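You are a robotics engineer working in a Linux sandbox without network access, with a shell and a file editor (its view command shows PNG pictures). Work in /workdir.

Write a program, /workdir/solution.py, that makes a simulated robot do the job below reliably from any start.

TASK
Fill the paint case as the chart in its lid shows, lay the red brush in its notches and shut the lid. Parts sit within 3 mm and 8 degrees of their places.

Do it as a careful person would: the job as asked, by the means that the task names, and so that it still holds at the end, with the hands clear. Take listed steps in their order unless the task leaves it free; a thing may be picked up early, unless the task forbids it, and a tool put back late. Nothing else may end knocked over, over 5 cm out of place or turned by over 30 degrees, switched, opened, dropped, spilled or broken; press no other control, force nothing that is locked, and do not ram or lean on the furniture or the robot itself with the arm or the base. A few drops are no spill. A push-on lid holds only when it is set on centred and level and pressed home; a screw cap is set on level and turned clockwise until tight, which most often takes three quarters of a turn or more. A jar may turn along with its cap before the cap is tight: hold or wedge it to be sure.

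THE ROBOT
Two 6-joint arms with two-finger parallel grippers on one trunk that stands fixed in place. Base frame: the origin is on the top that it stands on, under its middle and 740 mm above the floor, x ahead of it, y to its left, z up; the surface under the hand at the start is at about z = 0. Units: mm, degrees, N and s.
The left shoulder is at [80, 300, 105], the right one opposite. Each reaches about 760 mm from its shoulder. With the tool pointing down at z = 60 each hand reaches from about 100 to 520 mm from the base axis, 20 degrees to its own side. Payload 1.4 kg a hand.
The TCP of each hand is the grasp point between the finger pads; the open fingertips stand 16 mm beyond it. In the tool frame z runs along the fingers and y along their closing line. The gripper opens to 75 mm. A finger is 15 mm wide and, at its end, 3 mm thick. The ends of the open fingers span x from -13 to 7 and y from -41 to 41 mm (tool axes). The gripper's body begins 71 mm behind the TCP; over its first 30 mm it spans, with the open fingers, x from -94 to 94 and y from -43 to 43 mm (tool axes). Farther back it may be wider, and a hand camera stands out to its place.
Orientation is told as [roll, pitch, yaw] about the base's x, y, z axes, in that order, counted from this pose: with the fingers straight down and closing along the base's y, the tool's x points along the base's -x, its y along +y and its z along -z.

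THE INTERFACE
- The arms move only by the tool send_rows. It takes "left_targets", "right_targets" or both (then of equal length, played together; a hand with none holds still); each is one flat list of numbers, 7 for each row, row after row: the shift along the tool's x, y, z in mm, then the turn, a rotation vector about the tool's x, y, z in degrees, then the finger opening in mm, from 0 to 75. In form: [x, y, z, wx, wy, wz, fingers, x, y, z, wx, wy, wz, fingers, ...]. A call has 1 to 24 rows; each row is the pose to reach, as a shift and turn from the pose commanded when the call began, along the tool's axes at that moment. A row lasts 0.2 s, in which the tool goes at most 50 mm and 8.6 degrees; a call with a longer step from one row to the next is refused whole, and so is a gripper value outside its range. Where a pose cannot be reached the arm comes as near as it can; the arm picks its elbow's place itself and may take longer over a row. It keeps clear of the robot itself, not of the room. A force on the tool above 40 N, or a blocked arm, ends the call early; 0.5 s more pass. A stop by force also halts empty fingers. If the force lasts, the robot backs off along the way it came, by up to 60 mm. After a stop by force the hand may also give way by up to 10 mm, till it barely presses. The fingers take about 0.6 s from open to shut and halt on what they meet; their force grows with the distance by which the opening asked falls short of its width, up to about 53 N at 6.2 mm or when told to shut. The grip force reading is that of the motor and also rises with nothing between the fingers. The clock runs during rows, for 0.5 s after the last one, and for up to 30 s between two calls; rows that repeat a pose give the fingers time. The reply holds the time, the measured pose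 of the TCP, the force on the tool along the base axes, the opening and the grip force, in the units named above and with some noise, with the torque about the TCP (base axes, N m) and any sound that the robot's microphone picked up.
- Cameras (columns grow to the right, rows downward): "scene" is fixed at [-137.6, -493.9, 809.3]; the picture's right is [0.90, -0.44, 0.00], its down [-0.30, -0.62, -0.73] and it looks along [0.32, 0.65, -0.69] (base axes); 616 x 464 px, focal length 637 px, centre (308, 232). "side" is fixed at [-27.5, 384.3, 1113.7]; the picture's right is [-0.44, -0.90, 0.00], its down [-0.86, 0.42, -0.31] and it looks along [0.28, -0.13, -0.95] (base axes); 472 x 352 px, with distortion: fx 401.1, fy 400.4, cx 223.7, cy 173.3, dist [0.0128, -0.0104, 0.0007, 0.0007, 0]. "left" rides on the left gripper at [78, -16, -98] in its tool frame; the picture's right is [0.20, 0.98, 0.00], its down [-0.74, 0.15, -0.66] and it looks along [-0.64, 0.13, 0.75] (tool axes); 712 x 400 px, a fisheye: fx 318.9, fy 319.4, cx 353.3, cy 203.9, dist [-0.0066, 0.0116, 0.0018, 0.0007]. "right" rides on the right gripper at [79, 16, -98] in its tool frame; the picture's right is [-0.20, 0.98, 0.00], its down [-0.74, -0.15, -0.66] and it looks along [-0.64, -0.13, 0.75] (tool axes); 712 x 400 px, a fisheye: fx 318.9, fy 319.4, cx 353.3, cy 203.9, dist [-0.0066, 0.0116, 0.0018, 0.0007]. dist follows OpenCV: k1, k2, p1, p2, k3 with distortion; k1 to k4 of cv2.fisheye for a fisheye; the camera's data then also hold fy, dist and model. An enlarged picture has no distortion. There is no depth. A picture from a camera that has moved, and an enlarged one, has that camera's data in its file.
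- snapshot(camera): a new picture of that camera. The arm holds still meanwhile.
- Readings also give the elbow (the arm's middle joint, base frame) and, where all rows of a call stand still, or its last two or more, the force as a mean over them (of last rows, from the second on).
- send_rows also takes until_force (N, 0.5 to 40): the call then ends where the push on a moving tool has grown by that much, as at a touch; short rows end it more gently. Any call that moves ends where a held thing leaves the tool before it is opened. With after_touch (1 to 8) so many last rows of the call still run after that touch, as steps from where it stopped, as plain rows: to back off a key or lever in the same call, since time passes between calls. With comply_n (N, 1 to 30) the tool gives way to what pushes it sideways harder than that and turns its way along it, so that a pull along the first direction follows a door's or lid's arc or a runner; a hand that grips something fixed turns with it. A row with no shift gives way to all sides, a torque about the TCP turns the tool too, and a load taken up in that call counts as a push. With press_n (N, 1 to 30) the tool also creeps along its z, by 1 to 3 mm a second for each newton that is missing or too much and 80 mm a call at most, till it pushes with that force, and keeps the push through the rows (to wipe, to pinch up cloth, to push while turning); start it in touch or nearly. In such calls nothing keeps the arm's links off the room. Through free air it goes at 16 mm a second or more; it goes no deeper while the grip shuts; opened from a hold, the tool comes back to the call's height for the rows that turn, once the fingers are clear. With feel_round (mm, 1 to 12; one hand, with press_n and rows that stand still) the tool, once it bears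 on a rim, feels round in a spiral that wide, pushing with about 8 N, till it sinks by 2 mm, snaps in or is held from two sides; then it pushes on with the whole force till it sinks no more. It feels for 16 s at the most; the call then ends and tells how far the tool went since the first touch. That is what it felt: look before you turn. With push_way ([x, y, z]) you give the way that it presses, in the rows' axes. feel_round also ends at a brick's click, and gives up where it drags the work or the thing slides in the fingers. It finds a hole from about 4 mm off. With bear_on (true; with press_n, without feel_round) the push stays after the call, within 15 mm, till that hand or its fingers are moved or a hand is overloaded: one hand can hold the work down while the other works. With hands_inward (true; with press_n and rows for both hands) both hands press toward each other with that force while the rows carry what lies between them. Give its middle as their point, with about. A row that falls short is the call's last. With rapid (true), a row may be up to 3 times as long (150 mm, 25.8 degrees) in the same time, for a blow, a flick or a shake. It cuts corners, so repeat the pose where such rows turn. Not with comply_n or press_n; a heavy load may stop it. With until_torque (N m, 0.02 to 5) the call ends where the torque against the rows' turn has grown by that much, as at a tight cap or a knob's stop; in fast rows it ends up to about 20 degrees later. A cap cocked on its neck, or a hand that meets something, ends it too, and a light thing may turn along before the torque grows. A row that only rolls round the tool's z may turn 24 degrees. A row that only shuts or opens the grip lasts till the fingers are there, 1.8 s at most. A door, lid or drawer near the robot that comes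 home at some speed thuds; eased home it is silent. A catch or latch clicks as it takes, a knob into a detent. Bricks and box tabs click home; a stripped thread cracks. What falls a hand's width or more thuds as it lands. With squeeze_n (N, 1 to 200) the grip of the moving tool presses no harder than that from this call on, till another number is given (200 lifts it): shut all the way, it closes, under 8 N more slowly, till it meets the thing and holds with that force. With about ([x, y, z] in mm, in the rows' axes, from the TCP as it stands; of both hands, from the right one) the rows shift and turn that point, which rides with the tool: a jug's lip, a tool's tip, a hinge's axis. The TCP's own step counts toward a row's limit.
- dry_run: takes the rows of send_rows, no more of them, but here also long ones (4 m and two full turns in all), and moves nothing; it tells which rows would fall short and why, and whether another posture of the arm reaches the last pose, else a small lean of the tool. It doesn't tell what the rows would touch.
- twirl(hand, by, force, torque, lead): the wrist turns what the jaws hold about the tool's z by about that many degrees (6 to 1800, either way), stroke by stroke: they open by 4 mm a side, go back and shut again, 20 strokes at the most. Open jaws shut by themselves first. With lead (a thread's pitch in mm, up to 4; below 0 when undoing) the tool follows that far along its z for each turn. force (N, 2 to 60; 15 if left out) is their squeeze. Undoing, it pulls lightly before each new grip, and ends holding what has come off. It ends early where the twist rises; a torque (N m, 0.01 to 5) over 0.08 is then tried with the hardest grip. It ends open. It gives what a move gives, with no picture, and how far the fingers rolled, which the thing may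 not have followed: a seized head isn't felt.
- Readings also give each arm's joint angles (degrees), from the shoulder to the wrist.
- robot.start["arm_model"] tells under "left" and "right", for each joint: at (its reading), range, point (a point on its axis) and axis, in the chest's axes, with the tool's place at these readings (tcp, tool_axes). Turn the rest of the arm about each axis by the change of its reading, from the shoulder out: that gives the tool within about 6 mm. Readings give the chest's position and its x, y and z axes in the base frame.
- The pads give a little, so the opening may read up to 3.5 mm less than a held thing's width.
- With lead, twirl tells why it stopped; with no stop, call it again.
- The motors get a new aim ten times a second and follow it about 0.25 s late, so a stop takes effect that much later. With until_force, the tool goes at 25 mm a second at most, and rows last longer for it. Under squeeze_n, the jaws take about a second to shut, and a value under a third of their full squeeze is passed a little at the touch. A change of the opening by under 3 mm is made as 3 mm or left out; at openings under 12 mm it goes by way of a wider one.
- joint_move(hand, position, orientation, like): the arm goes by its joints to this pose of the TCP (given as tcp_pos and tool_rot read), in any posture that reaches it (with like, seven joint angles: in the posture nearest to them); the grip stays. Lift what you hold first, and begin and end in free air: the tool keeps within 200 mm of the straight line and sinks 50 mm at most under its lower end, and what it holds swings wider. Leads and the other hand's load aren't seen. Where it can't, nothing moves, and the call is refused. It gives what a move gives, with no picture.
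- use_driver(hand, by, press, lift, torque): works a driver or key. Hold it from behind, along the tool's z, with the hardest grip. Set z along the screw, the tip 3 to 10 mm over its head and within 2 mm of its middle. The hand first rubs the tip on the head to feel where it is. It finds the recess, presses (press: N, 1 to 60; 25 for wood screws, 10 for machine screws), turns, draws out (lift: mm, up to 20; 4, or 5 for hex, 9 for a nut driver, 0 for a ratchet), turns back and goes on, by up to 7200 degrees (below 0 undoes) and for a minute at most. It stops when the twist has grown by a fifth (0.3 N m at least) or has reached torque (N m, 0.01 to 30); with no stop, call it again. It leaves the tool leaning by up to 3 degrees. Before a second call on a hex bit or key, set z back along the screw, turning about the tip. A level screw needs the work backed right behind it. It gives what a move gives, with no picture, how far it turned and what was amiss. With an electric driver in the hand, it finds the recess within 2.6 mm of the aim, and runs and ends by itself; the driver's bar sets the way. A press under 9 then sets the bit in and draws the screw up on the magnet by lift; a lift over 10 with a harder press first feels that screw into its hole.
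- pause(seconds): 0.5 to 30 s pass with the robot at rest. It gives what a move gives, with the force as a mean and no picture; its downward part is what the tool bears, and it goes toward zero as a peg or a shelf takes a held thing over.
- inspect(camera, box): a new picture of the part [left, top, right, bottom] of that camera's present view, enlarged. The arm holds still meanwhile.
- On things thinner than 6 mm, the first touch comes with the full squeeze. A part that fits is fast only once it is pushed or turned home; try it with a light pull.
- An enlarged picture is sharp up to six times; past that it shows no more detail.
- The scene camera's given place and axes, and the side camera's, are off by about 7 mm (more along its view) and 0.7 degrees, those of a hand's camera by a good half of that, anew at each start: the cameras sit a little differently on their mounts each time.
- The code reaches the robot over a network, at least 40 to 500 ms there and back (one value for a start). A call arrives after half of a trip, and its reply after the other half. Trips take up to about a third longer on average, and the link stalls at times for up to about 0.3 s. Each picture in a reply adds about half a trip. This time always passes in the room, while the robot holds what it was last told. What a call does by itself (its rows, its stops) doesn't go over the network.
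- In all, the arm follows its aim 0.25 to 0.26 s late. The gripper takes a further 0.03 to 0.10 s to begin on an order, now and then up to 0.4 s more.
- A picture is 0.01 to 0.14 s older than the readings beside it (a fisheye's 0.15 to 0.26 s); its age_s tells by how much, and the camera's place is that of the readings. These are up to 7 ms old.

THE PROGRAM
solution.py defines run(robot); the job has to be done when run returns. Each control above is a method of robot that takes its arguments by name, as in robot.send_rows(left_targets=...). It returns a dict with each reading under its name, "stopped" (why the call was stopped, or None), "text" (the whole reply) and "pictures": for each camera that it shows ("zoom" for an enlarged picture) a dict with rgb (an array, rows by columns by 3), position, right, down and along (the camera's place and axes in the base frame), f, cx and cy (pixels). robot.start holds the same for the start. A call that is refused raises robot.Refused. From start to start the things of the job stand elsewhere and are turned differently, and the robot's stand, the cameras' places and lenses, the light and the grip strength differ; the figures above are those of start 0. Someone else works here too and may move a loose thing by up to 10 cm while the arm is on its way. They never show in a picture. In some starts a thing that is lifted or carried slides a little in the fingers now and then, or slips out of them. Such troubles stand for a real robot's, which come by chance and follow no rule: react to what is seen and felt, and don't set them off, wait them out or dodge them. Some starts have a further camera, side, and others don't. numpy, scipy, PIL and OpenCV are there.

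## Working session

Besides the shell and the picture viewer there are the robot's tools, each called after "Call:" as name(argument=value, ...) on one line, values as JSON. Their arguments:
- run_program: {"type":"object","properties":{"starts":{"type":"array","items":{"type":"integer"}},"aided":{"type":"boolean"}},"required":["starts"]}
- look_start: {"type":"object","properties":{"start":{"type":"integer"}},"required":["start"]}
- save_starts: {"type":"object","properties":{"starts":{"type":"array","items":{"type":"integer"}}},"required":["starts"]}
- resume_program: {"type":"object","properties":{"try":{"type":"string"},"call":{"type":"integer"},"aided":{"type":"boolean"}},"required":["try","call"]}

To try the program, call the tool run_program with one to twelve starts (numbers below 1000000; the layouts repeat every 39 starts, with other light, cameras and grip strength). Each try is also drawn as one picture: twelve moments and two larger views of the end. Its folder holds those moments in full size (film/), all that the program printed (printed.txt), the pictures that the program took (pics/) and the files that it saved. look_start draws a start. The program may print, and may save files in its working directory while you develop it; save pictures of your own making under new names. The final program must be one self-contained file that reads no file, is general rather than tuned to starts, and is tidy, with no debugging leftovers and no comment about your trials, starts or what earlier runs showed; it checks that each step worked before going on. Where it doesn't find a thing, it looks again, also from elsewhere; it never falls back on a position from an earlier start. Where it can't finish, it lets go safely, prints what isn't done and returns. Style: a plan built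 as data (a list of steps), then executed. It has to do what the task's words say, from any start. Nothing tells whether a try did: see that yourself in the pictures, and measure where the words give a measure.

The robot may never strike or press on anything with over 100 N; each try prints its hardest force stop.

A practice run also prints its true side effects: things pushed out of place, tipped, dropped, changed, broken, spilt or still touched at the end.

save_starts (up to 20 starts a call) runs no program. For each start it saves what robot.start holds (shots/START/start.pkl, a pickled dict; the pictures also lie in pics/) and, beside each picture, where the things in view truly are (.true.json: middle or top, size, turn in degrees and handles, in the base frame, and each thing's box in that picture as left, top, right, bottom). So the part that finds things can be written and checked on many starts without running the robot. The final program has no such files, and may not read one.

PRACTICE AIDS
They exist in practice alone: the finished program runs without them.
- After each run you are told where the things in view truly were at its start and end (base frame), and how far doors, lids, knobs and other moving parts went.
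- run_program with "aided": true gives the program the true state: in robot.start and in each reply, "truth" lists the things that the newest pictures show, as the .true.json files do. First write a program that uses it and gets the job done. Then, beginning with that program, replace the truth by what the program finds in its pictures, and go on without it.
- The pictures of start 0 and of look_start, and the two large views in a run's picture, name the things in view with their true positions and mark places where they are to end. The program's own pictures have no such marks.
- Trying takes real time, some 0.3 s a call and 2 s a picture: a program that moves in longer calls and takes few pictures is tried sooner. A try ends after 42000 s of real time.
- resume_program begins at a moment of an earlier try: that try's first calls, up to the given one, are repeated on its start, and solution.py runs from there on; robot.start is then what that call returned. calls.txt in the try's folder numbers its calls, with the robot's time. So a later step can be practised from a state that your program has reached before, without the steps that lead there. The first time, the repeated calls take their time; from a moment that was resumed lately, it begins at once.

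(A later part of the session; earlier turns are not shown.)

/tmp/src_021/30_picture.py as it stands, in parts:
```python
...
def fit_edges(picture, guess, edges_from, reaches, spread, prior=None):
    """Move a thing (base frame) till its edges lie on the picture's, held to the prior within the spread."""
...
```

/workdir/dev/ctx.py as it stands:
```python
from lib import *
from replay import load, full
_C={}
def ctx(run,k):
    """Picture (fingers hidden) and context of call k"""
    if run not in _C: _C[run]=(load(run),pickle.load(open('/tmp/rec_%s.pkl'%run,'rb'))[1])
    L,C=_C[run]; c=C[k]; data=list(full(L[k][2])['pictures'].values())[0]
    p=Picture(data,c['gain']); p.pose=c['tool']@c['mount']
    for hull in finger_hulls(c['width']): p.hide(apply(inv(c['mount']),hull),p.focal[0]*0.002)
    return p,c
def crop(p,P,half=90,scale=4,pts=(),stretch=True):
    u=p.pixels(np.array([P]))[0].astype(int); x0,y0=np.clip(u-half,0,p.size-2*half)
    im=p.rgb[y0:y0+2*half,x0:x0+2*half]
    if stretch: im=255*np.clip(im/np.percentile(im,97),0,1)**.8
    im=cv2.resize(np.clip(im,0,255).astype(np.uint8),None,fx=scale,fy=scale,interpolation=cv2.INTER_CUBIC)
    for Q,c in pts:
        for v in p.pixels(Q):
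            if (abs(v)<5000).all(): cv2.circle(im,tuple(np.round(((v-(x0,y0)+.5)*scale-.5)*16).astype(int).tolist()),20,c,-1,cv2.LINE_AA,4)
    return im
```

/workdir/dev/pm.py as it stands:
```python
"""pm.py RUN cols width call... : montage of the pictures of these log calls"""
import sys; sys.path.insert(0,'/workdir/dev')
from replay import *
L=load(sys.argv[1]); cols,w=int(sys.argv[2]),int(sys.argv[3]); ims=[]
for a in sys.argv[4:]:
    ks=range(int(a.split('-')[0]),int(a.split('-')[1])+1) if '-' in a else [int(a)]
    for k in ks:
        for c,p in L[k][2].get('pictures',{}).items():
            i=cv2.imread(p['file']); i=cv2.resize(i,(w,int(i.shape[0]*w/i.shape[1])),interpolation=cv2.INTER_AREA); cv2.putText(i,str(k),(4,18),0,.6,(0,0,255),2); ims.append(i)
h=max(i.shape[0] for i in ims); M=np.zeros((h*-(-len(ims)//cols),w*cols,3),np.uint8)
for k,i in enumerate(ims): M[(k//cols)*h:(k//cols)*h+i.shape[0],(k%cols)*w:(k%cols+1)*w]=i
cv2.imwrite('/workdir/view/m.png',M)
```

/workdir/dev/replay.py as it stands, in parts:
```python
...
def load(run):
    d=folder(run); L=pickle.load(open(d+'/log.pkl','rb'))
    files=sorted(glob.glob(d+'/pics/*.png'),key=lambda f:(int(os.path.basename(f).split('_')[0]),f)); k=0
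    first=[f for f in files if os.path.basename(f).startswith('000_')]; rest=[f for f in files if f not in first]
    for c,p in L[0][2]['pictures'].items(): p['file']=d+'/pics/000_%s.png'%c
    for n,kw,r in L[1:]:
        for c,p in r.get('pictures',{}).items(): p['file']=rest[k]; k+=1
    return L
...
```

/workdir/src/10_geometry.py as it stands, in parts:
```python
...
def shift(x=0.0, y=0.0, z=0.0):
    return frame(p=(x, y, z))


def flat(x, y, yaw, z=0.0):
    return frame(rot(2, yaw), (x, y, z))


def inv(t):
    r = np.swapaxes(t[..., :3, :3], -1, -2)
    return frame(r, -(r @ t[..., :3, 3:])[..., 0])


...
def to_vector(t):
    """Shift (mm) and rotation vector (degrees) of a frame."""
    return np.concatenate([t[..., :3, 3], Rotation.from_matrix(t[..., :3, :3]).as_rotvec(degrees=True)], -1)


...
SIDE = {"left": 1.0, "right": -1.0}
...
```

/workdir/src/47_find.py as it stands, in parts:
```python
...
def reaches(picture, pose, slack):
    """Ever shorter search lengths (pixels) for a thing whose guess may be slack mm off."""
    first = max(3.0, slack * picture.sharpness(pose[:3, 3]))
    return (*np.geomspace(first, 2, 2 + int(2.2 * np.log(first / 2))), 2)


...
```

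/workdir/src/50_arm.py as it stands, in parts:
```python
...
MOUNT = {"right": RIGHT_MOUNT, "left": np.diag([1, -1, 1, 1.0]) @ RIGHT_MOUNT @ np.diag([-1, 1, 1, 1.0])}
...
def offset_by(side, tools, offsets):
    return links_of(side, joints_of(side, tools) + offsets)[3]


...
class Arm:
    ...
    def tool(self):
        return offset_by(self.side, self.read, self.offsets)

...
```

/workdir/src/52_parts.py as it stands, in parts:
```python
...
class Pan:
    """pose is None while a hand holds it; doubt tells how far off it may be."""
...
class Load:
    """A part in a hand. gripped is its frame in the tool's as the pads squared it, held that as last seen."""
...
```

View /workdir/view/m.png

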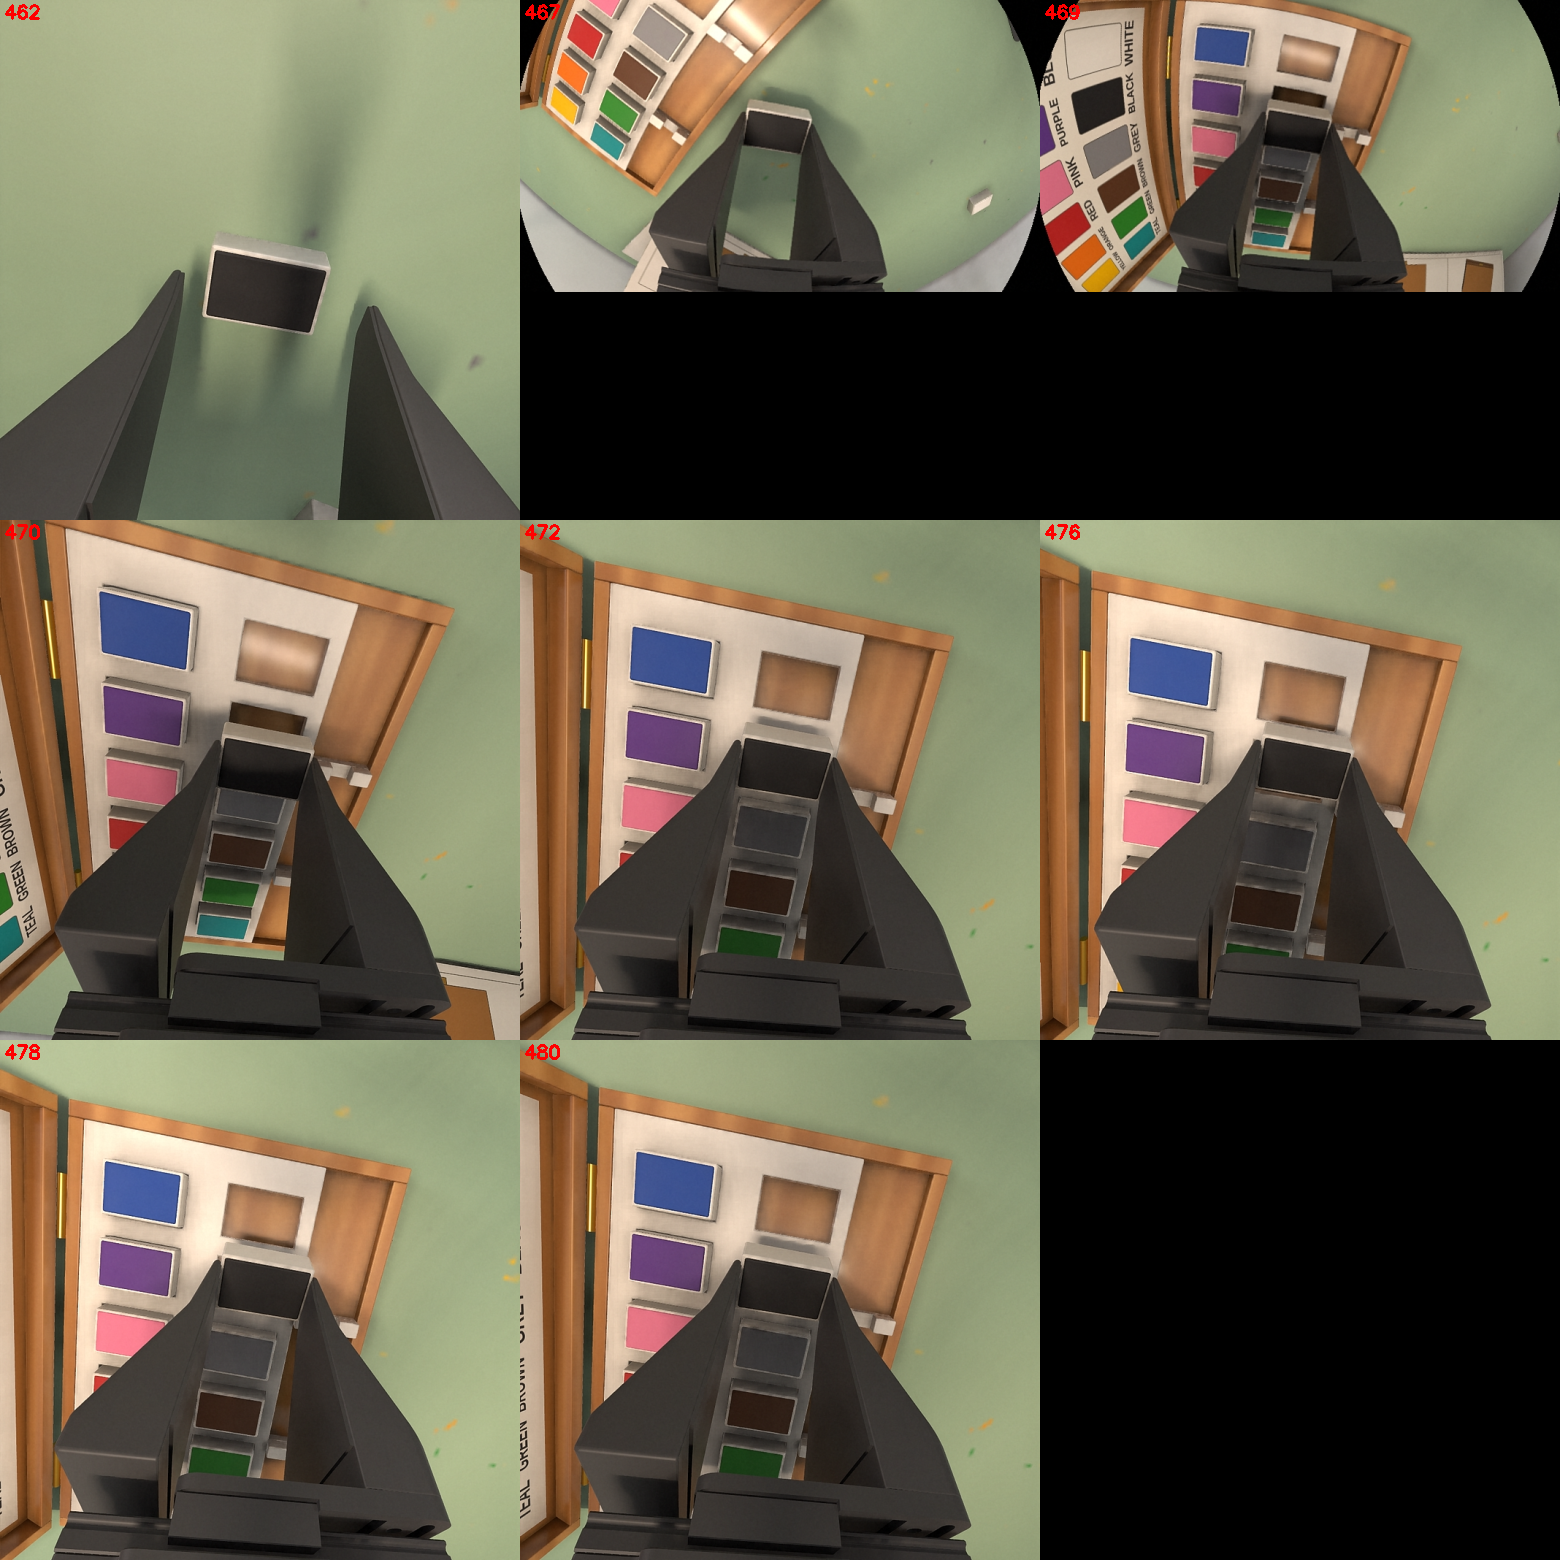

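```bash
cd /workdir; f(){ awk -F'[][ ]' -v A=$2 -v B=$3 '{k=$2+0} (k>=A&&k<=B)' runs/022_start$1/dbg.txt|cut -c1-150; }; f 42 37 44; echo; f 42 266 274; echo; f 39 30 36; echo; f 39 101 107; echo; f 39 513 520; ls /tmp/rec_22*
```

```text
[38 p18 t97]  move_aside pan(530 50 0 y30 t0) = Move(21.2 right w36 (-7 -0 24 y180 t30) ->(128 -159 0 y129 t0))
[38 p18 t97]  pick pan(530 50 0 y30 t0) Move(21.2 right w36 (-7 -0 24 y180 t30) ->(128 -159 0 y129 t0))
[38 p18 t97]   travel right (524 46 59 y-150 t30) 52.0
[40 p19 t101]    pic right case None pans 12 as 12 chart 12 brush (11, -1) [ 1.8  0.   0.  -0.  -0.3  1. ]
[42 p20 t104]   pic right case None pans 12 as 12 chart 12 brush (11, -1) [ 1.8  0.   0.  -0.  -0.3  1. ]
[42 p20 t104]   !! Moved the pan was not where it had been
[42 p20 t104]  steady right
[44 p21 t107]   pic right case None pans 12 as 12 chart 12 brush (11, -1) [ 1.8  0.   0.  -0.  -0.3  1. ]
[44 p21 t107]  travel right (225 -395 130 y150 t10) 

[266 p97 t581]   confirm_seat right pan(371 -5 7 y-90 t1) 5
[267 p98 t581]    lodged 5 [ 0.8  0.  -0.6  0.3 -1.8 -0.4]
[267 p98 t581] attempt fill well 1 of the front row
[267 p98 t581]  pick pan(164 254 0 y52 t0) Move(18.7 left w36 (5 -0 23 y180 t30) ->(315 171 6 y90 t0))
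[267 p98 t581]   travel right (225 -395 130 y150 t10) 
[268 p98 t588]   travel left (168 258 83 y-128 t30) 52.0 
[270 p99 t590]   pic left case ('0.74', (19, 1)) pans 5 as 5 chart 12 brush (14, 2) [ 0.9  0.2  0.6  3.3  3.5 -1.6]
[270 p99 t590]   !! Moved the pan was not where it had been
[270 p99 t590]  steady left 
[270 p99 t590]  steady right 
[270 p99 t590] attempt fill well 1 of the front row
[270 p99 t590]  move_aside pan(132 266 0 y54 t0)  (4s cpu)
[270 p99 t590]  view
[272 p100 t599]   pic left case ('0.76', (18, 1)) pans 5 as 5 chart 12 brush (14, 2) [ 0.9  0.1  0.5  3.2  3.4 -1.6]
[272 p100 t599]   = True
[272 p100 t599]  move_aside pan(133 268 0 y54 t0) 
[272 p100 t599]  view
[274 p101 t607]   pic left case ('0.83', (14, 1)) pans 5 as 5 chart 12 brush (14, 2) [ 0.8  0.2  0.6  3.3  3.3 -1.6]
[274 p101 t607]   = True
[274 p101 t607]  move_aside pan(133 268 0 y54 t0)  (4s cpu)
[274 p101 t607]  view

[32 p20 t83]    pic left case None pans 15 as 12 chart 12 brush (7, -1) [ 0.4 -0.4  0.5  0.6 -0.4  1.7]
[34 p21 t86]   pic left case None pans 14 as 11 chart 12 brush (7, -1) [ 0.4 -0.4  0.5  0.6 -0.4  1.7]
[34 p21 t86]   !! Moved the pan was not where it had been
[34 p21 t86]  steady left
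[36 p22 t89]   pic left case None pans 14 as 11 chart 12 brush (7, -1) [ 0.4 -0.4  0.5  0.6 -0.4  1.7]
[36 p22 t89]  steady right 
[36 p22 t89] attempt fill well 1 of the back row
[36 p22 t89]  look_again
[36 p22 t89]   scan_fixed

[102 p53 t210]    pic left case None pans 14 as 11 chart 12 brush (8, 1) [ 0.9 -0.1  0.6  0.5 -0.5  3. ]
[104 p54 t215]   pic left case None pans 14 as 11 chart 12 brush (8, 1) [ 0.9 -0.1  0.6  0.5 -0.5  3. ]
[105 p55 t215]   !! Moved the pan was not where it had been
[105 p55 t215]  steady left
[107 p56 t217]   pic left case None pans 13 as 10 chart 12 brush (8, 1) [ 0.9 -0.1  0.6  0.5 -0.5  3. ]
[107 p56 t217]  steady right 
[107 p56 t217] attempt fill well 2 of the back row
[107 p56 t217]  look_again
[107 p56 t217]   scan_fixed

[513 p224 t967]   pic left case None pans 5 as 2 chart 12 brush (5, 1) [ 0.9  0.2  0.1  0.1 -0.5  2.8]
[513 p224 t967]  steady left 
[513 p224 t967]  steady right 
[513 p224 t967] attempt fill well 5 of the front row
[513 p224 t967]  pick pan(241 340 0 y84 t0) Move(21.7 left w36 (1 -0 24 y180 t10) ->(299 201 6 y5 t0))
[513 p224 t967]   travel left (242 342 84 y-96 t10) 52.0 
[516 p225 t975]   pic left case None pans 5 as 2 chart 12 brush (5, 1) [ 0.9  0.2  0.1  0.1 -0.5  2.8]
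[518 p226 t978]   !! Moved the pan was not where it had been
[518 p226 t978]  steady left
[520 p227 t980]   pic left case None pans 5 as 2 chart 12 brush (5, 1) [ 0.9  0.2  0.1  0.1 -0.5  2.8]
[520 p227 t980]  steady right 
[520 p227 t980] attempt fill well 5 of the front row
[520 p227 t980]  pick pan(242 357 0 y73 t0) Move(21.7 left w36 (1 -0 24 y180 t10) ->(299 201 6 y5 t0))
[520 p227 t980]   travel left (243 358 84 y-107 t10) 52.0 
/tmp/rec_22_39.pkl
/tmp/rec_22_63.pkl
```

```bash
cd /workdir; cat > dev/tr.py <<'E'
"""tr.py RUN x y k0 k1: true place of things near x,y over the calls (changes only)"""
import sys; sys.path.insert(0,'/workdir/dev')
from replay import *
L=load(sys.argv[1]); x,y,a,b=map(int,sys.argv[2:6]); last=None
for k in range(a,b+1):
    T=[t for t in L[k][2].get('truth') or [] if np.hypot(t['centre'][0]-x,t['centre'][1]-y)<110]
    s=' | '.join('%s %s %.0f'%(t['name'][-5:],np.round(t['centre']).astype(int),t['yaw']) for t in T)
    if T and s!=last: print(k,s); last=s
E
python dev/tr.py 22_42 530 50 0 50; echo; python dev/tr.py 22_42 164 254 0 290; echo;  python dev/tr.py 22_39 241 340 500 525; grep -n "pick pan" runs/022_start39/dbg.txt | head -6 | cut -c1-140; python dev/pm.py 22_39 3 520 32 34 104 105 516 518
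```

```text
0 t pan [524  55   8] -150

0 t pan [207 175   8] -108 | t pan [153 258   8] 52
141 t pan [206 175   8] -108 | t pan [153 258   8] 52
142 t pan [205 175  40] -108 | t pan [153 258   8] 52
143 t pan [153 258   8] 52
285 t pan [153 259   8] 53
286 t pan [153 259  44] 53

506 t pan [247 330  54] 91
507 t pan [245 341  53] 83
509 t pan [245 341  26] 83
510 t pan [245 341  20] 83
511 t pan [246 351   8] 73
49:[28 p19 t64]  pick pan(300 -126 0 y17 t0) Move(17.4 left w24 (0 8 23 y90 t40) ->(444 155 6 y6 t0))
77:[50 p35 t104]  pick pan(235 -182 0 y16 t0) Move(58.6 right w36 (-1 -0 23 y180 t0) ->(153 30 0 y92 t0))
88:[68 p40 t138]  pick pan(153 28 0 y92 t0) Move(22.8 left w36 (3 -0 24 y-0 t10) ->(444 155 6 y-174 t0))
110:[99 p52 t196]  pick pan(249 36 0 y88 t0) Move(56.1 left w36 (-2 3 23 y-16 t23) ->(165 169 0 y-126 t0))
146:[130 p72 t268]  pick pan(241 34 0 y87 t0) Move(56.6 left w36 (-3 2 23 y4 t23) ->(182 213 0 y-130 t0))
158:[151 p77 t319]  pick pan(176 210 0 y50 t0) Move(24.7 left w36 (-1 -0 23 y180 t0) ->(409 153 6 y5 t0))Traceback (most recent call last):
  File "/workdir/dev/tr.py", line 7, in <module>
    s=' | '.join('%s %s %.0f'%(t['name'][-5:],np.round(t['centre']).astype(int),t['yaw']) for t in T)
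  File "/workdir/dev/tr.py", line 7, in <genexpr>
    s=' | '.join('%s %s %.0f'%(t['name'][-5:],np.round(t['centre']).astype(int),t['yaw']) for t in T)
                                                                                ~^^^^^^^
KeyError: 'yaw'
```

View /workdir/view/m.png

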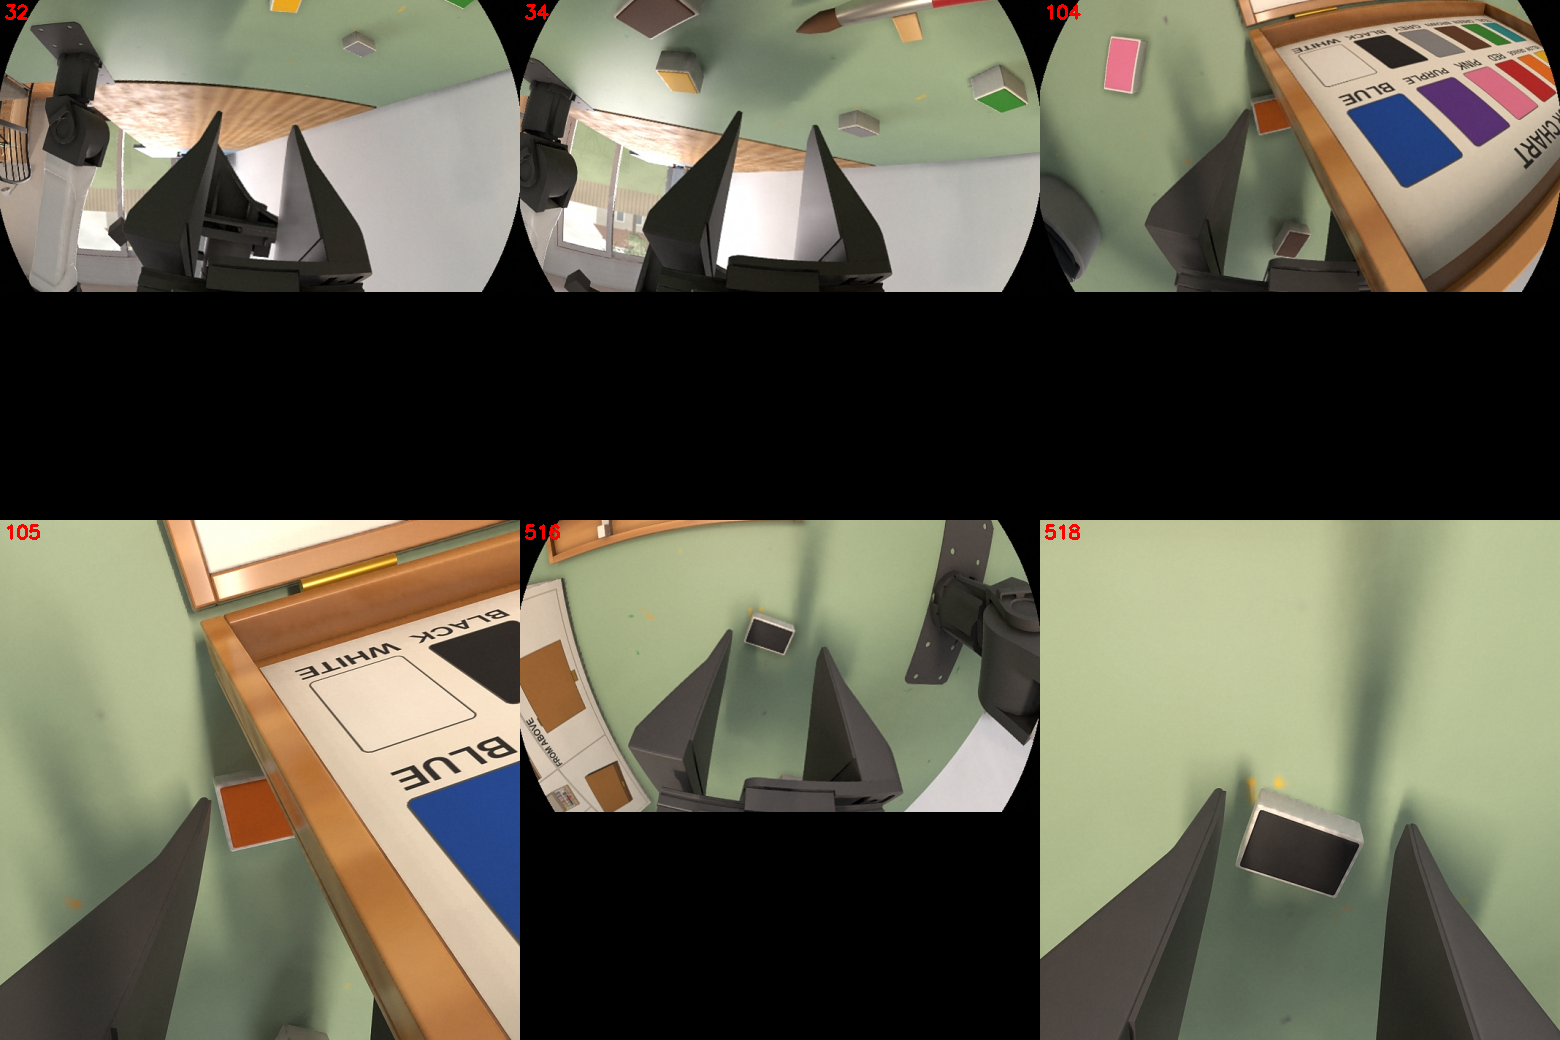

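```bash
cd /workdir; sed -i "s/t\['yaw'\]/t.get('yaw',0)/" dev/tr.py; python dev/tr.py 22_39 300 -126 0 52 | head -5; python dev/tr.py 22_39 249 36 90 135 | cut -c1-200| head; python dev/tr.py 22_39 241 340 509 525; f(){ awk -F'[][ ]' -v A=$2 -v B=$3 '{k=$2+0} (k>=A&&k<=B)' runs/022_start$1/dbg.txt|cut -c1-150; }; f 42 274 284; f 42 44 56
```

```text
0 t pan [ 292 -125    8] 15 | t pan [230 -91   8] 142
33 t pan [ 244 -163    8] 18 | t pan [230 -91   8] 142
34 t pan [ 228 -175    8] 17 | t pan [230 -91   8] 142
90 t pan [248  35   8] 87 | brush [319   0  18] -114 |  rest [319   0  10] -114
509 t pan [245 341  26] 83
510 t pan [245 341  20] 83
511 t pan [246 351   8] 73
[274 p101 t607]   pic left case ('0.83', (14, 1)) pans 5 as 5 chart 12 brush (14, 2) [ 0.8  0.2  0.6  3.3  3.3 -1.6]
[274 p101 t607]   = True
[274 p101 t607]  move_aside pan(133 268 0 y54 t0)  (4s cpu)
[274 p101 t607]  view
[276 p102 t616]   pic left case ('0.88', (16, 1)) pans 5 as 5 chart 12 brush (14, 2) [ 0.8  0.1  0.7  3.3  3.3 -1.6]
[276 p102 t616]   = True
[276 p102 t616]  move_aside pan(133 268 0 y54 t0)  (4s cpu)
[276 p102 t616]  view
[278 p103 t624]   pic left case None pans 5 as 5 chart 12 brush (14, 2) [ 0.8  0.1  0.7  3.3  3.3 -1.6]
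[278 p103 t624]   = True
[278 p103 t624]  steady left 
[278 p103 t624]  steady right 
[278 p103 t624] attempt fill well 1 of the front row
[278 p103 t624]  move_aside pan(136 267 0 y54 t0) = Move(44.8 right w24 (-0 -14 23 y90 t30) ->(167 89 0 y-78 t0)) (4s cpu)
[278 p103 t624]  pick pan(136 267 0 y54 t0) Move(44.8 right w24 (-0 -14 23 y90 t30) ->(167 89 0 y-78 t0))
[278 p103 t624]   travel left (225 395 130 y-150 t10) 
[279 p103 t632]   travel right (148 259 58 y144 t30) 34.0 
[281 p104 t638]   pic right case None pans 5 as 5 chart 12 brush (14, 2) [ 1.8  0.4 -0.1  0.3 -0.5  0.8]
[283 p105 t641]   colour [0.16 0.49 0.48] [0.12 0.5  0.49] 3.7875668783318837
[283 p105 t641]   close [ 0.8  0.1  0.3 -2.7 -0.4 -0.5] [ 1.8  0.5 -0.1  0.4 -0.5  0.8]
[44 p21 t107]   pic right case None pans 12 as 12 chart 12 brush (11, -1) [ 1.8  0.   0.  -0.  -0.3  1. ]
[44 p21 t107]  travel right (225 -395 130 y150 t10) 
[45 p21 t114]  leave_lid_open Fork(left -104 1   30.0)
[45 p21 t114]   turn_lid Fork(left -104 1   30.0) 112.0 
[52 p22 t128]   pic left case ('0.77', (14, 1)) pans 12 as 12 chart 12 brush (11, -1) [ 0.6 -0.3  1.   3.3  3.5 -1.6]
[52 p22 t128]  steady left 
[52 p22 t128]  steady right 
[52 p22 t128] attempt fetch out pans from behind the lid
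[52 p22 t128]  best_hold [pan(516 71 0 y31 t0) pan(498 -47 0 y74 t0)] = Fork(left -90 1   30.0) (17s cpu)
[52 p22 t128]  take_lid Fork(left -90 1   30.0)
[52 p22 t128]   travel left (464 173 189 y90 t15) 75.0 True 
[54 p23 t151]   pic left case ('0.78', (14, 1)) pans 12 as 12 chart 12 brush (11, -1) [ 0.6 -0.3  1.   3.3  3.6 -1.6]
```

```bash
cd /workdir/dev; ls /tmp/rec_22*; cat lib.py | head -40; cat > t21.py <<'E'
"""joint offsets fitted with the truth vs. the filter's"""
from lib import *
from scipy.optimize import least_squares
np.set_printoptions(precision=1,suppress=True,linewidth=200)
for run in sys.argv[1:]:
    OBS,_=pickle.load(open('/tmp/rec_%s.pkl'%run,'rb'))
    for side in SIDE:
        O=[]
        for o in OBS:
            T=[t for t in o['truth'] or [] if t['name']=='paint case']
            if o['side']==side and o['is_case'] and T: O.append((o,flat(*T[0]['centre'][:2],T[0]['yaw'])@shift(0,-2)))
        if not O: continue
        R=np.array([o['read'] for o,_ in O]); I=np.array([o['in_tool'] for o,_ in O]); C=np.array([c for _,c in O])
        def res(p): return to_vector(inv(C)@offset_by(side,R,p[:6])@shift(*p[6:9])@I)
        for n in (6,9):
            f=least_squares(lambda p:(res(np.r_[p,np.zeros(9-n)])/[2,2,1,.4,.4,.4]).ravel(),np.zeros(n),loss='soft_l1')
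            r=res(np.r_[f.x,np.zeros(9-n)]); print(run,side,len(O),'best',f.x,'rms',np.sqrt((r**2).mean(0)))
        print('   filter',O[-1][0]['offsets'],'rms',np.sqrt((res(np.r_[O[-1][0]['offsets'],0,0,0])**2).mean(0)),'mount',to_vector(inv(MOUNT[side])@O[-1][0]['mount']))
E
OMP_NUM_THREADS=1 python t21.py 22_39 22_63 $(ls /tmp/rec_22_42.pkl 2>/dev/null && echo 22_42 | tail -1 | grep -v tmp) 2>&1 | tail -30
```

```text
/tmp/rec_22_39.pkl
/tmp/rec_22_63.pkl
import sys,glob,pickle,time,json,os
sys.path.insert(0,'/workdir/dev')
dbg=lambda *a:None
for f in sorted(glob.glob('/workdir/src/*.py')): exec(compile(open(f).read(),f,'exec'))
np.set_printoptions(precision=2,suppress=True,linewidth=190)
def rpose(r,h):
    a=r[h+'_tool_rot'];return frame(rot(2,a[2])@rot(1,a[1])@rot(0,a[0])@TOOL_DOWN,r[h+'_tcp_pos'])
def loadlog(run): return pickle.load(open(glob.glob(f'/workdir/runs/{run}*')[0]+'/log.pkl','rb'))
def hide_hand0(p,T,w,grow=20):
    C=inv(p.pose)@T
    for s in(1,-1):
        for a,b in zip(FINGER,FINGER[1:]):
            pts=np.array([(x,s*(w/2+y),z) for z,f,bk,t in(a,b) for x in(f,bk) for y in(0,t)]);p.hide(apply(C,pts),grow)
    p.hide(apply(C,grid((-96,15),(-60,60),(-55,-75))),grow)
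def draw(p,pts=(),scale=1):
    im=np.clip(p.rgb,0,255).astype(np.uint8).copy();im[p.hidden>0]=(im[p.hidden>0]*.6+(0,0,60)).astype(np.uint8)
    if scale!=1: im=cv2.resize(im,None,fx=scale,fy=scale,interpolation=cv2.INTER_CUBIC)
    for P,c in pts:
        for u in p.pixels(P):
            if (abs(u)<5000).all(): cv2.circle(im,tuple(np.round(((u+.5)*scale-.5)*16).astype(int).tolist()),20,c,-1,cv2.LINE_AA,4)
    return im
def show(ims,cols=3,w=500,out='/workdir/view/m.png'):
    ims=[cv2.resize(i,(w,int(i.shape[0]*w/i.shape[1])),interpolation=cv2.INTER_AREA) for i in ims];h=max(i.shape[0] for i in ims)
    M=np.zeros((h*-(-len(ims)//cols),w*cols,3),np.uint8)
    for k,i in enumerate(ims): M[(k//cols)*h:(k//cols)*h+i.shape[0],(k%cols)*w:(k%cols+1)*w]=i
    cv2.imwrite(out,M[...,::-1])
22_39 left 182 best [ 0.2  0.6 -0.4  0.5 -0.5  3.1] rms [1.6 1.6 1.1 0.2 0.3 0.2]
22_39 left 182 best [ 0.3  0.3 -0.   0.4 -0.5  3.2 -0.9 -1.1 -0.2] rms [1.5 1.6 1.  0.2 0.3 0.2]
   filter [ 0.9 -0.   0.4  0.6 -0.4  2.8] rms [3.  5.2 0.7 0.2 0.4 1. ] mount [ 1.4 -1.8  5.8 -0.2 -0.2 -0.5]
22_39 right 1 best [ 0.3  0.6  0.6  1.  -0.8  1.8] rms [0. 0. 0. 0. 0. 0.]
22_39 right 1 best [ 0.3  0.6  0.6  0.9 -0.8  1.7  0.2  0.3 -0. ] rms [0. 0. 0. 0. 0. 0.]
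   filter [0. 0. 0. 0. 0. 0.] rms [ 4.4 14.1 15.2  2.   1.1  1.6] mount [-2.1 -1.2 -1.5 -0.1  0.   0.1]
22_63 left 74 best [-1.9 -0.7  0.8 -1.7  3.5 -0.5] rms [1.8 2.9 1.7 0.3 0.5 0.3]
22_63 left 74 best [-1.3 -0.3  0.4 -1.8  3.3  0.1  3.  -4.2 -1.1] rms [1.3 2.8 1.4 0.3 0.4 0.3]
   filter [-0.2 -0.3  0.5 -1.7  3.2  0.7] rms [ 4.6 10.9  1.3  0.3  0.3  0.4] mount [-6.7  0.6  3.6 -0.2 -0.1  0.2]
22_63 right 1 best [ 2.5 -1.8  2.4 -3.6 -2.3 -2.2] rms [0. 0. 0. 0. 0. 0.]
22_63 right 1 best [ 2.5 -1.3  1.3 -3.  -2.3 -2.2 -0.2  1.8  0.8] rms [0. 0. 0. 0. 0. 0.]
   filter [0. 0. 0. 0. 0. 0.] rms [ 2.  17.6 11.6  1.9  3.7  3.4] mount [-1.3 -0.7  9.5 -0.   0.2  0. ]
```

```bash
cd /workdir/dev; cat > t22.py <<'E'
"""held fits: unslipped vs slipped"""
from ctx import *
import ctx as C
np.set_printoptions(precision=1,suppress=True,linewidth=200)
for run in sys.argv[1:]:
    CT=pickle.load(open('/tmp/rec_%s.pkl'%run,'rb'))[1]; L=load(run); prev=None
    for k,c in CT.items():
        if c['gripped'] is None or L[k][0]!='inspect' or c['width']<20: continue
        g=c['gripped']
        if prev is not None and k-prev<12: prev=k; continue
        prev=k
        p,c=ctx(run,k); load_=Load(Pan(None,0),g,c['width']); tool=c['tool']
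        def fit(guess,slide,turn):
            spread=np.r_[np.where(load_.closing,0.4,slide),np.where(load_.closing,turn,0.7)]
            return fit_edges(p,tool@guess,pan_edges,reaches(p,tool,2.0),spread)
        b=fit(g,.7,1.); S=sorted((fit(s@g,3.,6.) for s in Load.SLIPS),key=lambda f:-f.found*f.share)
        print(run,k,'%.2f/%d'%(b.share,b.shown),*['| %.2f/%d %s'%(s.share,s.shown,to_vector(inv(g)@inv(tool)@s.pose)) for s in S[:1]+[max(S,key=lambda f:f.share)]])
E
OMP_NUM_THREADS=1 python t22.py 22_39 22_63; ls /tmp/rec_22*
```

```text
22_39 61 0.94/120 | 0.95/120 [-0.6  0.1  0.5  0.4 -0.4 -0. ] | 0.95/120 [-0.6  0.1  0.5  0.4 -0.4 -0. ]
22_39 84 0.98/121 | 0.98/121 [-0.3 -0.  -0.6  0.1  1.4 -0.2] | 0.98/121 [-0.3 -0.  -0.6  0.1  1.4 -0.2]
22_39 144 0.12/132 | 0.88/130 [ 6.2 -0.   4.1  1.1  5.   0.7] | 0.88/130 [ 6.2 -0.   4.1  1.1  5.   0.7]
22_39 163 0.96/122 | 0.96/122 [-0.4 -0.  -0.2  0.1 -0.3 -0.1] | 0.96/122 [-0.4 -0.  -0.2  0.1 -0.3 -0.1]
22_39 190 0.80/123 | 0.93/123 [-0.3 -0.  -1.1 -0.1 -0.7 -0.1] | 0.93/123 [-0.3 -0.  -1.1 -0.1 -0.7 -0.1]
22_39 249 0.92/126 | 0.93/126 [-0.3 -0.1  0.1 -0.4  0.2  0. ] | 0.93/126 [-0.3 -0.1  0.1 -0.4  0.2  0. ]
22_39 275 0.90/124 | 0.97/126 [-0.9 -0.1 -2.5 -0.1  2.5 -0.1] | 0.97/126 [-0.9 -0.1 -2.5 -0.1  2.5 -0.1]
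22_39 301 0.96/119 | 0.96/119 [-0.8 -0.1  0.2 -0.  -0.4  0.1] | 0.96/119 [-0.8 -0.1  0.2 -0.  -0.4  0.1]
22_39 327 0.97/122 | 0.98/122 [ 0.3 -0.1  0.4 -0.2  1.1 -0.1] | 0.98/122 [ 0.3 -0.1  0.4 -0.2  1.1 -0.1]
22_39 361 0.96/111 | 0.95/112 [ 0.1  0.  -1.6 -1.5  0.2 -0.1] | 0.95/112 [ 0.1  0.  -1.6 -1.5  0.2 -0.1]
22_39 392 0.94/120 | 0.94/120 [-0.7 -0.1  1.6 -0.1  0.5 -0.1] | 0.94/119 [-0.4 -0.1  1.8 -0.1  0.4 -0.2]
22_39 420 0.98/123 | 1.00/123 [ 0.9  0.   0.1  0.3  0.2 -0.3] | 1.00/123 [ 0.9  0.   0.1  0.3  0.2 -0.3]
22_39 444 0.38/122 | 0.96/138 [  2.9  -0.2  -4.   -0.3 -12.8  -0.4] | 0.96/138 [  2.9  -0.2  -4.   -0.3 -12.8  -0.4]
22_39 470 0.78/122 | 0.78/148 [-11.2   0.2 -11.6  -0.   21.3   0. ] | 0.78/148 [-11.2   0.2 -11.6  -0.   21.3   0. ]
22_39 533 0.81/120 | 0.81/120 [-1.1 -0.1  0.5  0.3  3.  -0.1] | 0.81/120 [-1.1 -0.1  0.5  0.3  3.  -0.1]
22_39 561 0.50/120 | 0.69/121 [-0.3 -0.   0.5  0.1  4.  -0.1] | 0.69/121 [-0.3 -0.   0.5  0.1  4.  -0.1]
22_63 33 0.90/123 | 0.90/126 [-0.3  0.1  0.1  0.1 -0.7 -0.2] | 0.91/123 [-1.2  0.1  0.7  0.1 -0.3 -0. ]
22_63 182 0.95/108 | 0.95/108 [-0.7 -0.   2.1 -0.1  0.4 -0.5] | 0.95/108 [-0.7 -0.   2.1 -0.1  0.4 -0.5]
22_63 207 0.93/106 | 0.93/106 [ 0.1 -0.1  0.1  0.3 -0.5 -0.1] | 0.93/106 [ 0.1 -0.1  0.1  0.3 -0.5 -0.1]
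22_63 242 0.89/108 | 0.92/108 [-0.6 -0.   0.1  0.4 -0.8 -0.5] | 0.92/108 [-0.6 -0.   0.1  0.4 -0.8 -0.5]
22_63 277 0.86/97 | 0.89/97 [ 0.3  0.6 -0.   0.5 -0.8 -0.1] | 0.89/97 [ 0.3  0.6 -0.   0.5 -0.8 -0.1]
22_63 303 0.99/110 | 0.99/110 [ 0.1 -0.1  0.5  0.   0.1 -0.3] | 0.99/110 [ 0.1 -0.1  0.5  0.   0.1 -0.3]
22_63 328 0.95/110 | 0.95/110 [-0.7 -0.1 -0.2  0.1 -0.6 -0.6] | 0.95/110 [-0.7 -0.1 -0.2  0.1 -0.6 -0.6]
22_63 354 0.97/108 | 0.97/109 [-0.2 -0.   0.5 -0.1  0.1 -0.2] | 0.97/109 [-0.2 -0.   0.5 -0.1  0.1 -0.2]
/tmp/rec_22_39.pkl
/tmp/rec_22_63.pkl
```

```bash
cd /workdir/dev; cat t20.py; cat t_col.py | head -40; grep -h "colour" ../runs/02*/dbg.txt ../runs/018*/dbg.txt | wc -l; sed -n 1,200p ../src/10_geometry.py | grep -n "^def \|^class \|^[A-Z_, ]* = " | cut -c1-170
```

```text
from replay import *
G=replay(sys.argv[1],int(sys.argv[2]),own=True); globals().update({k:v for k,v in G.items() if not k.startswith('__')}); sc=RIG.scene
np.set_printoptions(precision=2,suppress=True,linewidth=200)
chart=np.array([best_colour(s) for s in sc.swatches])
for k,s in enumerate(sc.swatches): print(k,chart[k],' '.join('%.1f%s'%r for r in s[:4]))
for p in sc.pans:
    g=colour_gap(chart,p.colour,0.15 if p.seen_closely else .28); print(short(p.pose),round(p.doubt),p.colour,g.argmin(),np.sort(g)[:2],terr(p.pose,'paint pan'),' '.join('%.1f%s'%r for r in p.readings[-4:]))
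print({s:(a.mount_known,to_vector(inv(MOUNT[s])@a.mount)) for s,a in RIG.arms.items()})
from lib import *
import replay
rows=[];chart=[]
for n in range(39):
    s=pickle.load(open(f'/workdir/shots/{n}/start.pkl','rb'))
    class R: start=s
    rig=Rig(R); TT={c:[t for t in json.load(open(f'/workdir/shots/{n}/pics/000_{c}.true.json'))['things']] for c in s['pictures']}
    pics=[(c,rig.hide_robot(p),None) for c,p in rig.fixed.items()]+[(h,rig.hide_robot(a.adopt(s['pictures'][h]),a),a) for h,a in rig.arms.items()]
    lists=[[tuple(t['centre']) for t in T if t['name']=='paint pan'] for T in TT.values()]
    allp=set(sum(lists,[])); before={p:set() for p in allp}
    for l in lists:
        for i,p in enumerate(l): before[p]|=set(l[:i])
    for _ in range(12):
        for p in allp: before[p]|=set().union(*[before[q] for q in before[p]])
    order=sorted(allp,key=lambda p:len(before[p]))
    ok=len(allp)==12 and [len(before[p]) for p in order]==list(range(12))
    for c,p,a in pics:
        rig.scene.pans=[]; rig.scene.take_in(p,a)
        for q in rig.scene.pans:
            d=norm(np.array(order)[:,:2]-q.pose[:2,3]); rows.append((n,c,int(d.argmin()) if ok else -1,d.min(),q.readings[0][0],q.colour))
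    chart+=[(n,k,s_,c) for k,r in enumerate(rig.scene.swatches) for s_,c in r]
pickle.dump((rows,chart),open('/workdir/dev/cols.pkl','wb'))
114
16:TOOL_DOWN = np.diag([-1.0, 1.0, -1.0])
19:def rot(axis, degrees):
31:def frame(r=np.eye(3), p=(0, 0, 0)):
38:def shift(x=0.0, y=0.0, z=0.0):
42:def flat(x, y, yaw, z=0.0):
46:def inv(t):
51:def apply(t, points):
56:def to_vector(t):
61:def from_vector(v):
66:def between(a, b, fractions):
70:def yaw_of(t):
74:def tilt_of(t):
78:def level(t, z=0.0):
82:def wrap(degrees, period=360.0):
86:def norm(v):
90:def unit(v):
94:def line(a, b, step):
99:def loop(half_x, half_y, z, step):
106:def grid(*axes):
114:PAN = np.array([24.0, 36.0, 15.0])
115:CASE_HALF = (122.0, 80.0)
116:TRAY_Z, FLOOR_Z = 11.0, 6.0
117:TRAY = (115.0, -40.0, 73.0)
118:WELL_HALF = (12.5, 18.5)
119:PAINT_HALF, PAINT_Z, PAN_ROUND = (10.66, 16.66), (14.05, 14.5), 0.9
120:WELLS = [(35.0 * (column - 2.5), y) for y in (42.0, -14.0) for column in range(6)]
121:NOTCH_X, NOTCH_Y, NOTCH_TOP = 40.0, -57.0, 18.0
122:HINGE = (0.0, 82.0, 12.0)
123:LID_LENGTH, LID_INNER, LID_OUTER, LID_OPEN = 163.0, -1.0, 18.0, 112.0
124:SWATCHES = np.array([(35.0 * (column - 2.5), y, 13.5) for y in (-106.0, -51.0) for column in range(6)])
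125:BRUSH_HALF, BRUSH_RADIUS, BRUSH_END, FERRULE = 78.0, 4.5, 8.0, (30.0, 60.0)
126:REST_Z, LAID_Z = 18.0, 15.0
127:BRUSH_GOALS = shift(0, NOTCH_Y, LAID_Z)[None]
128:SEATS = np.array([shift(x, y, FLOOR_Z) for x, y in WELLS])
131:def well_goals(well):
136:def lid_frame(case, angle):
145:SIDE = {"left": 1.0, "right": -1.0}
146:UPPER_ARM, FOREARM, WRIST_LINK = 264.0, (245.0, 60.0), 74.0
147:WRIST_IN_TOOL = np.array([-44.0, 0.0, -166.3])
148:FLANGE = np.array([[0.0, 0.0, 1.0], [0.0, 1.0, 0.0], [-1.0, 0.0, 0.0]])
149:JOINT_LOW = np.array([-140.0, -80.0, 14.0, -88.0, -88.0, -118.0])
150:JOINT_HIGH = np.array([140.0, 118.0, 175.0, 88.0, 88.0, 118.0])
151:TIP_Z, TIP_FRONT, TIP_BACK = 16.0, 6.5, -4.5
154:def arm_base(side):
158:def joints_of(side, tool):
180:def links_of(side, q):
189:def joint_room(q):
193:def balls(points, radius):
198:LINK_BALLS = (
```

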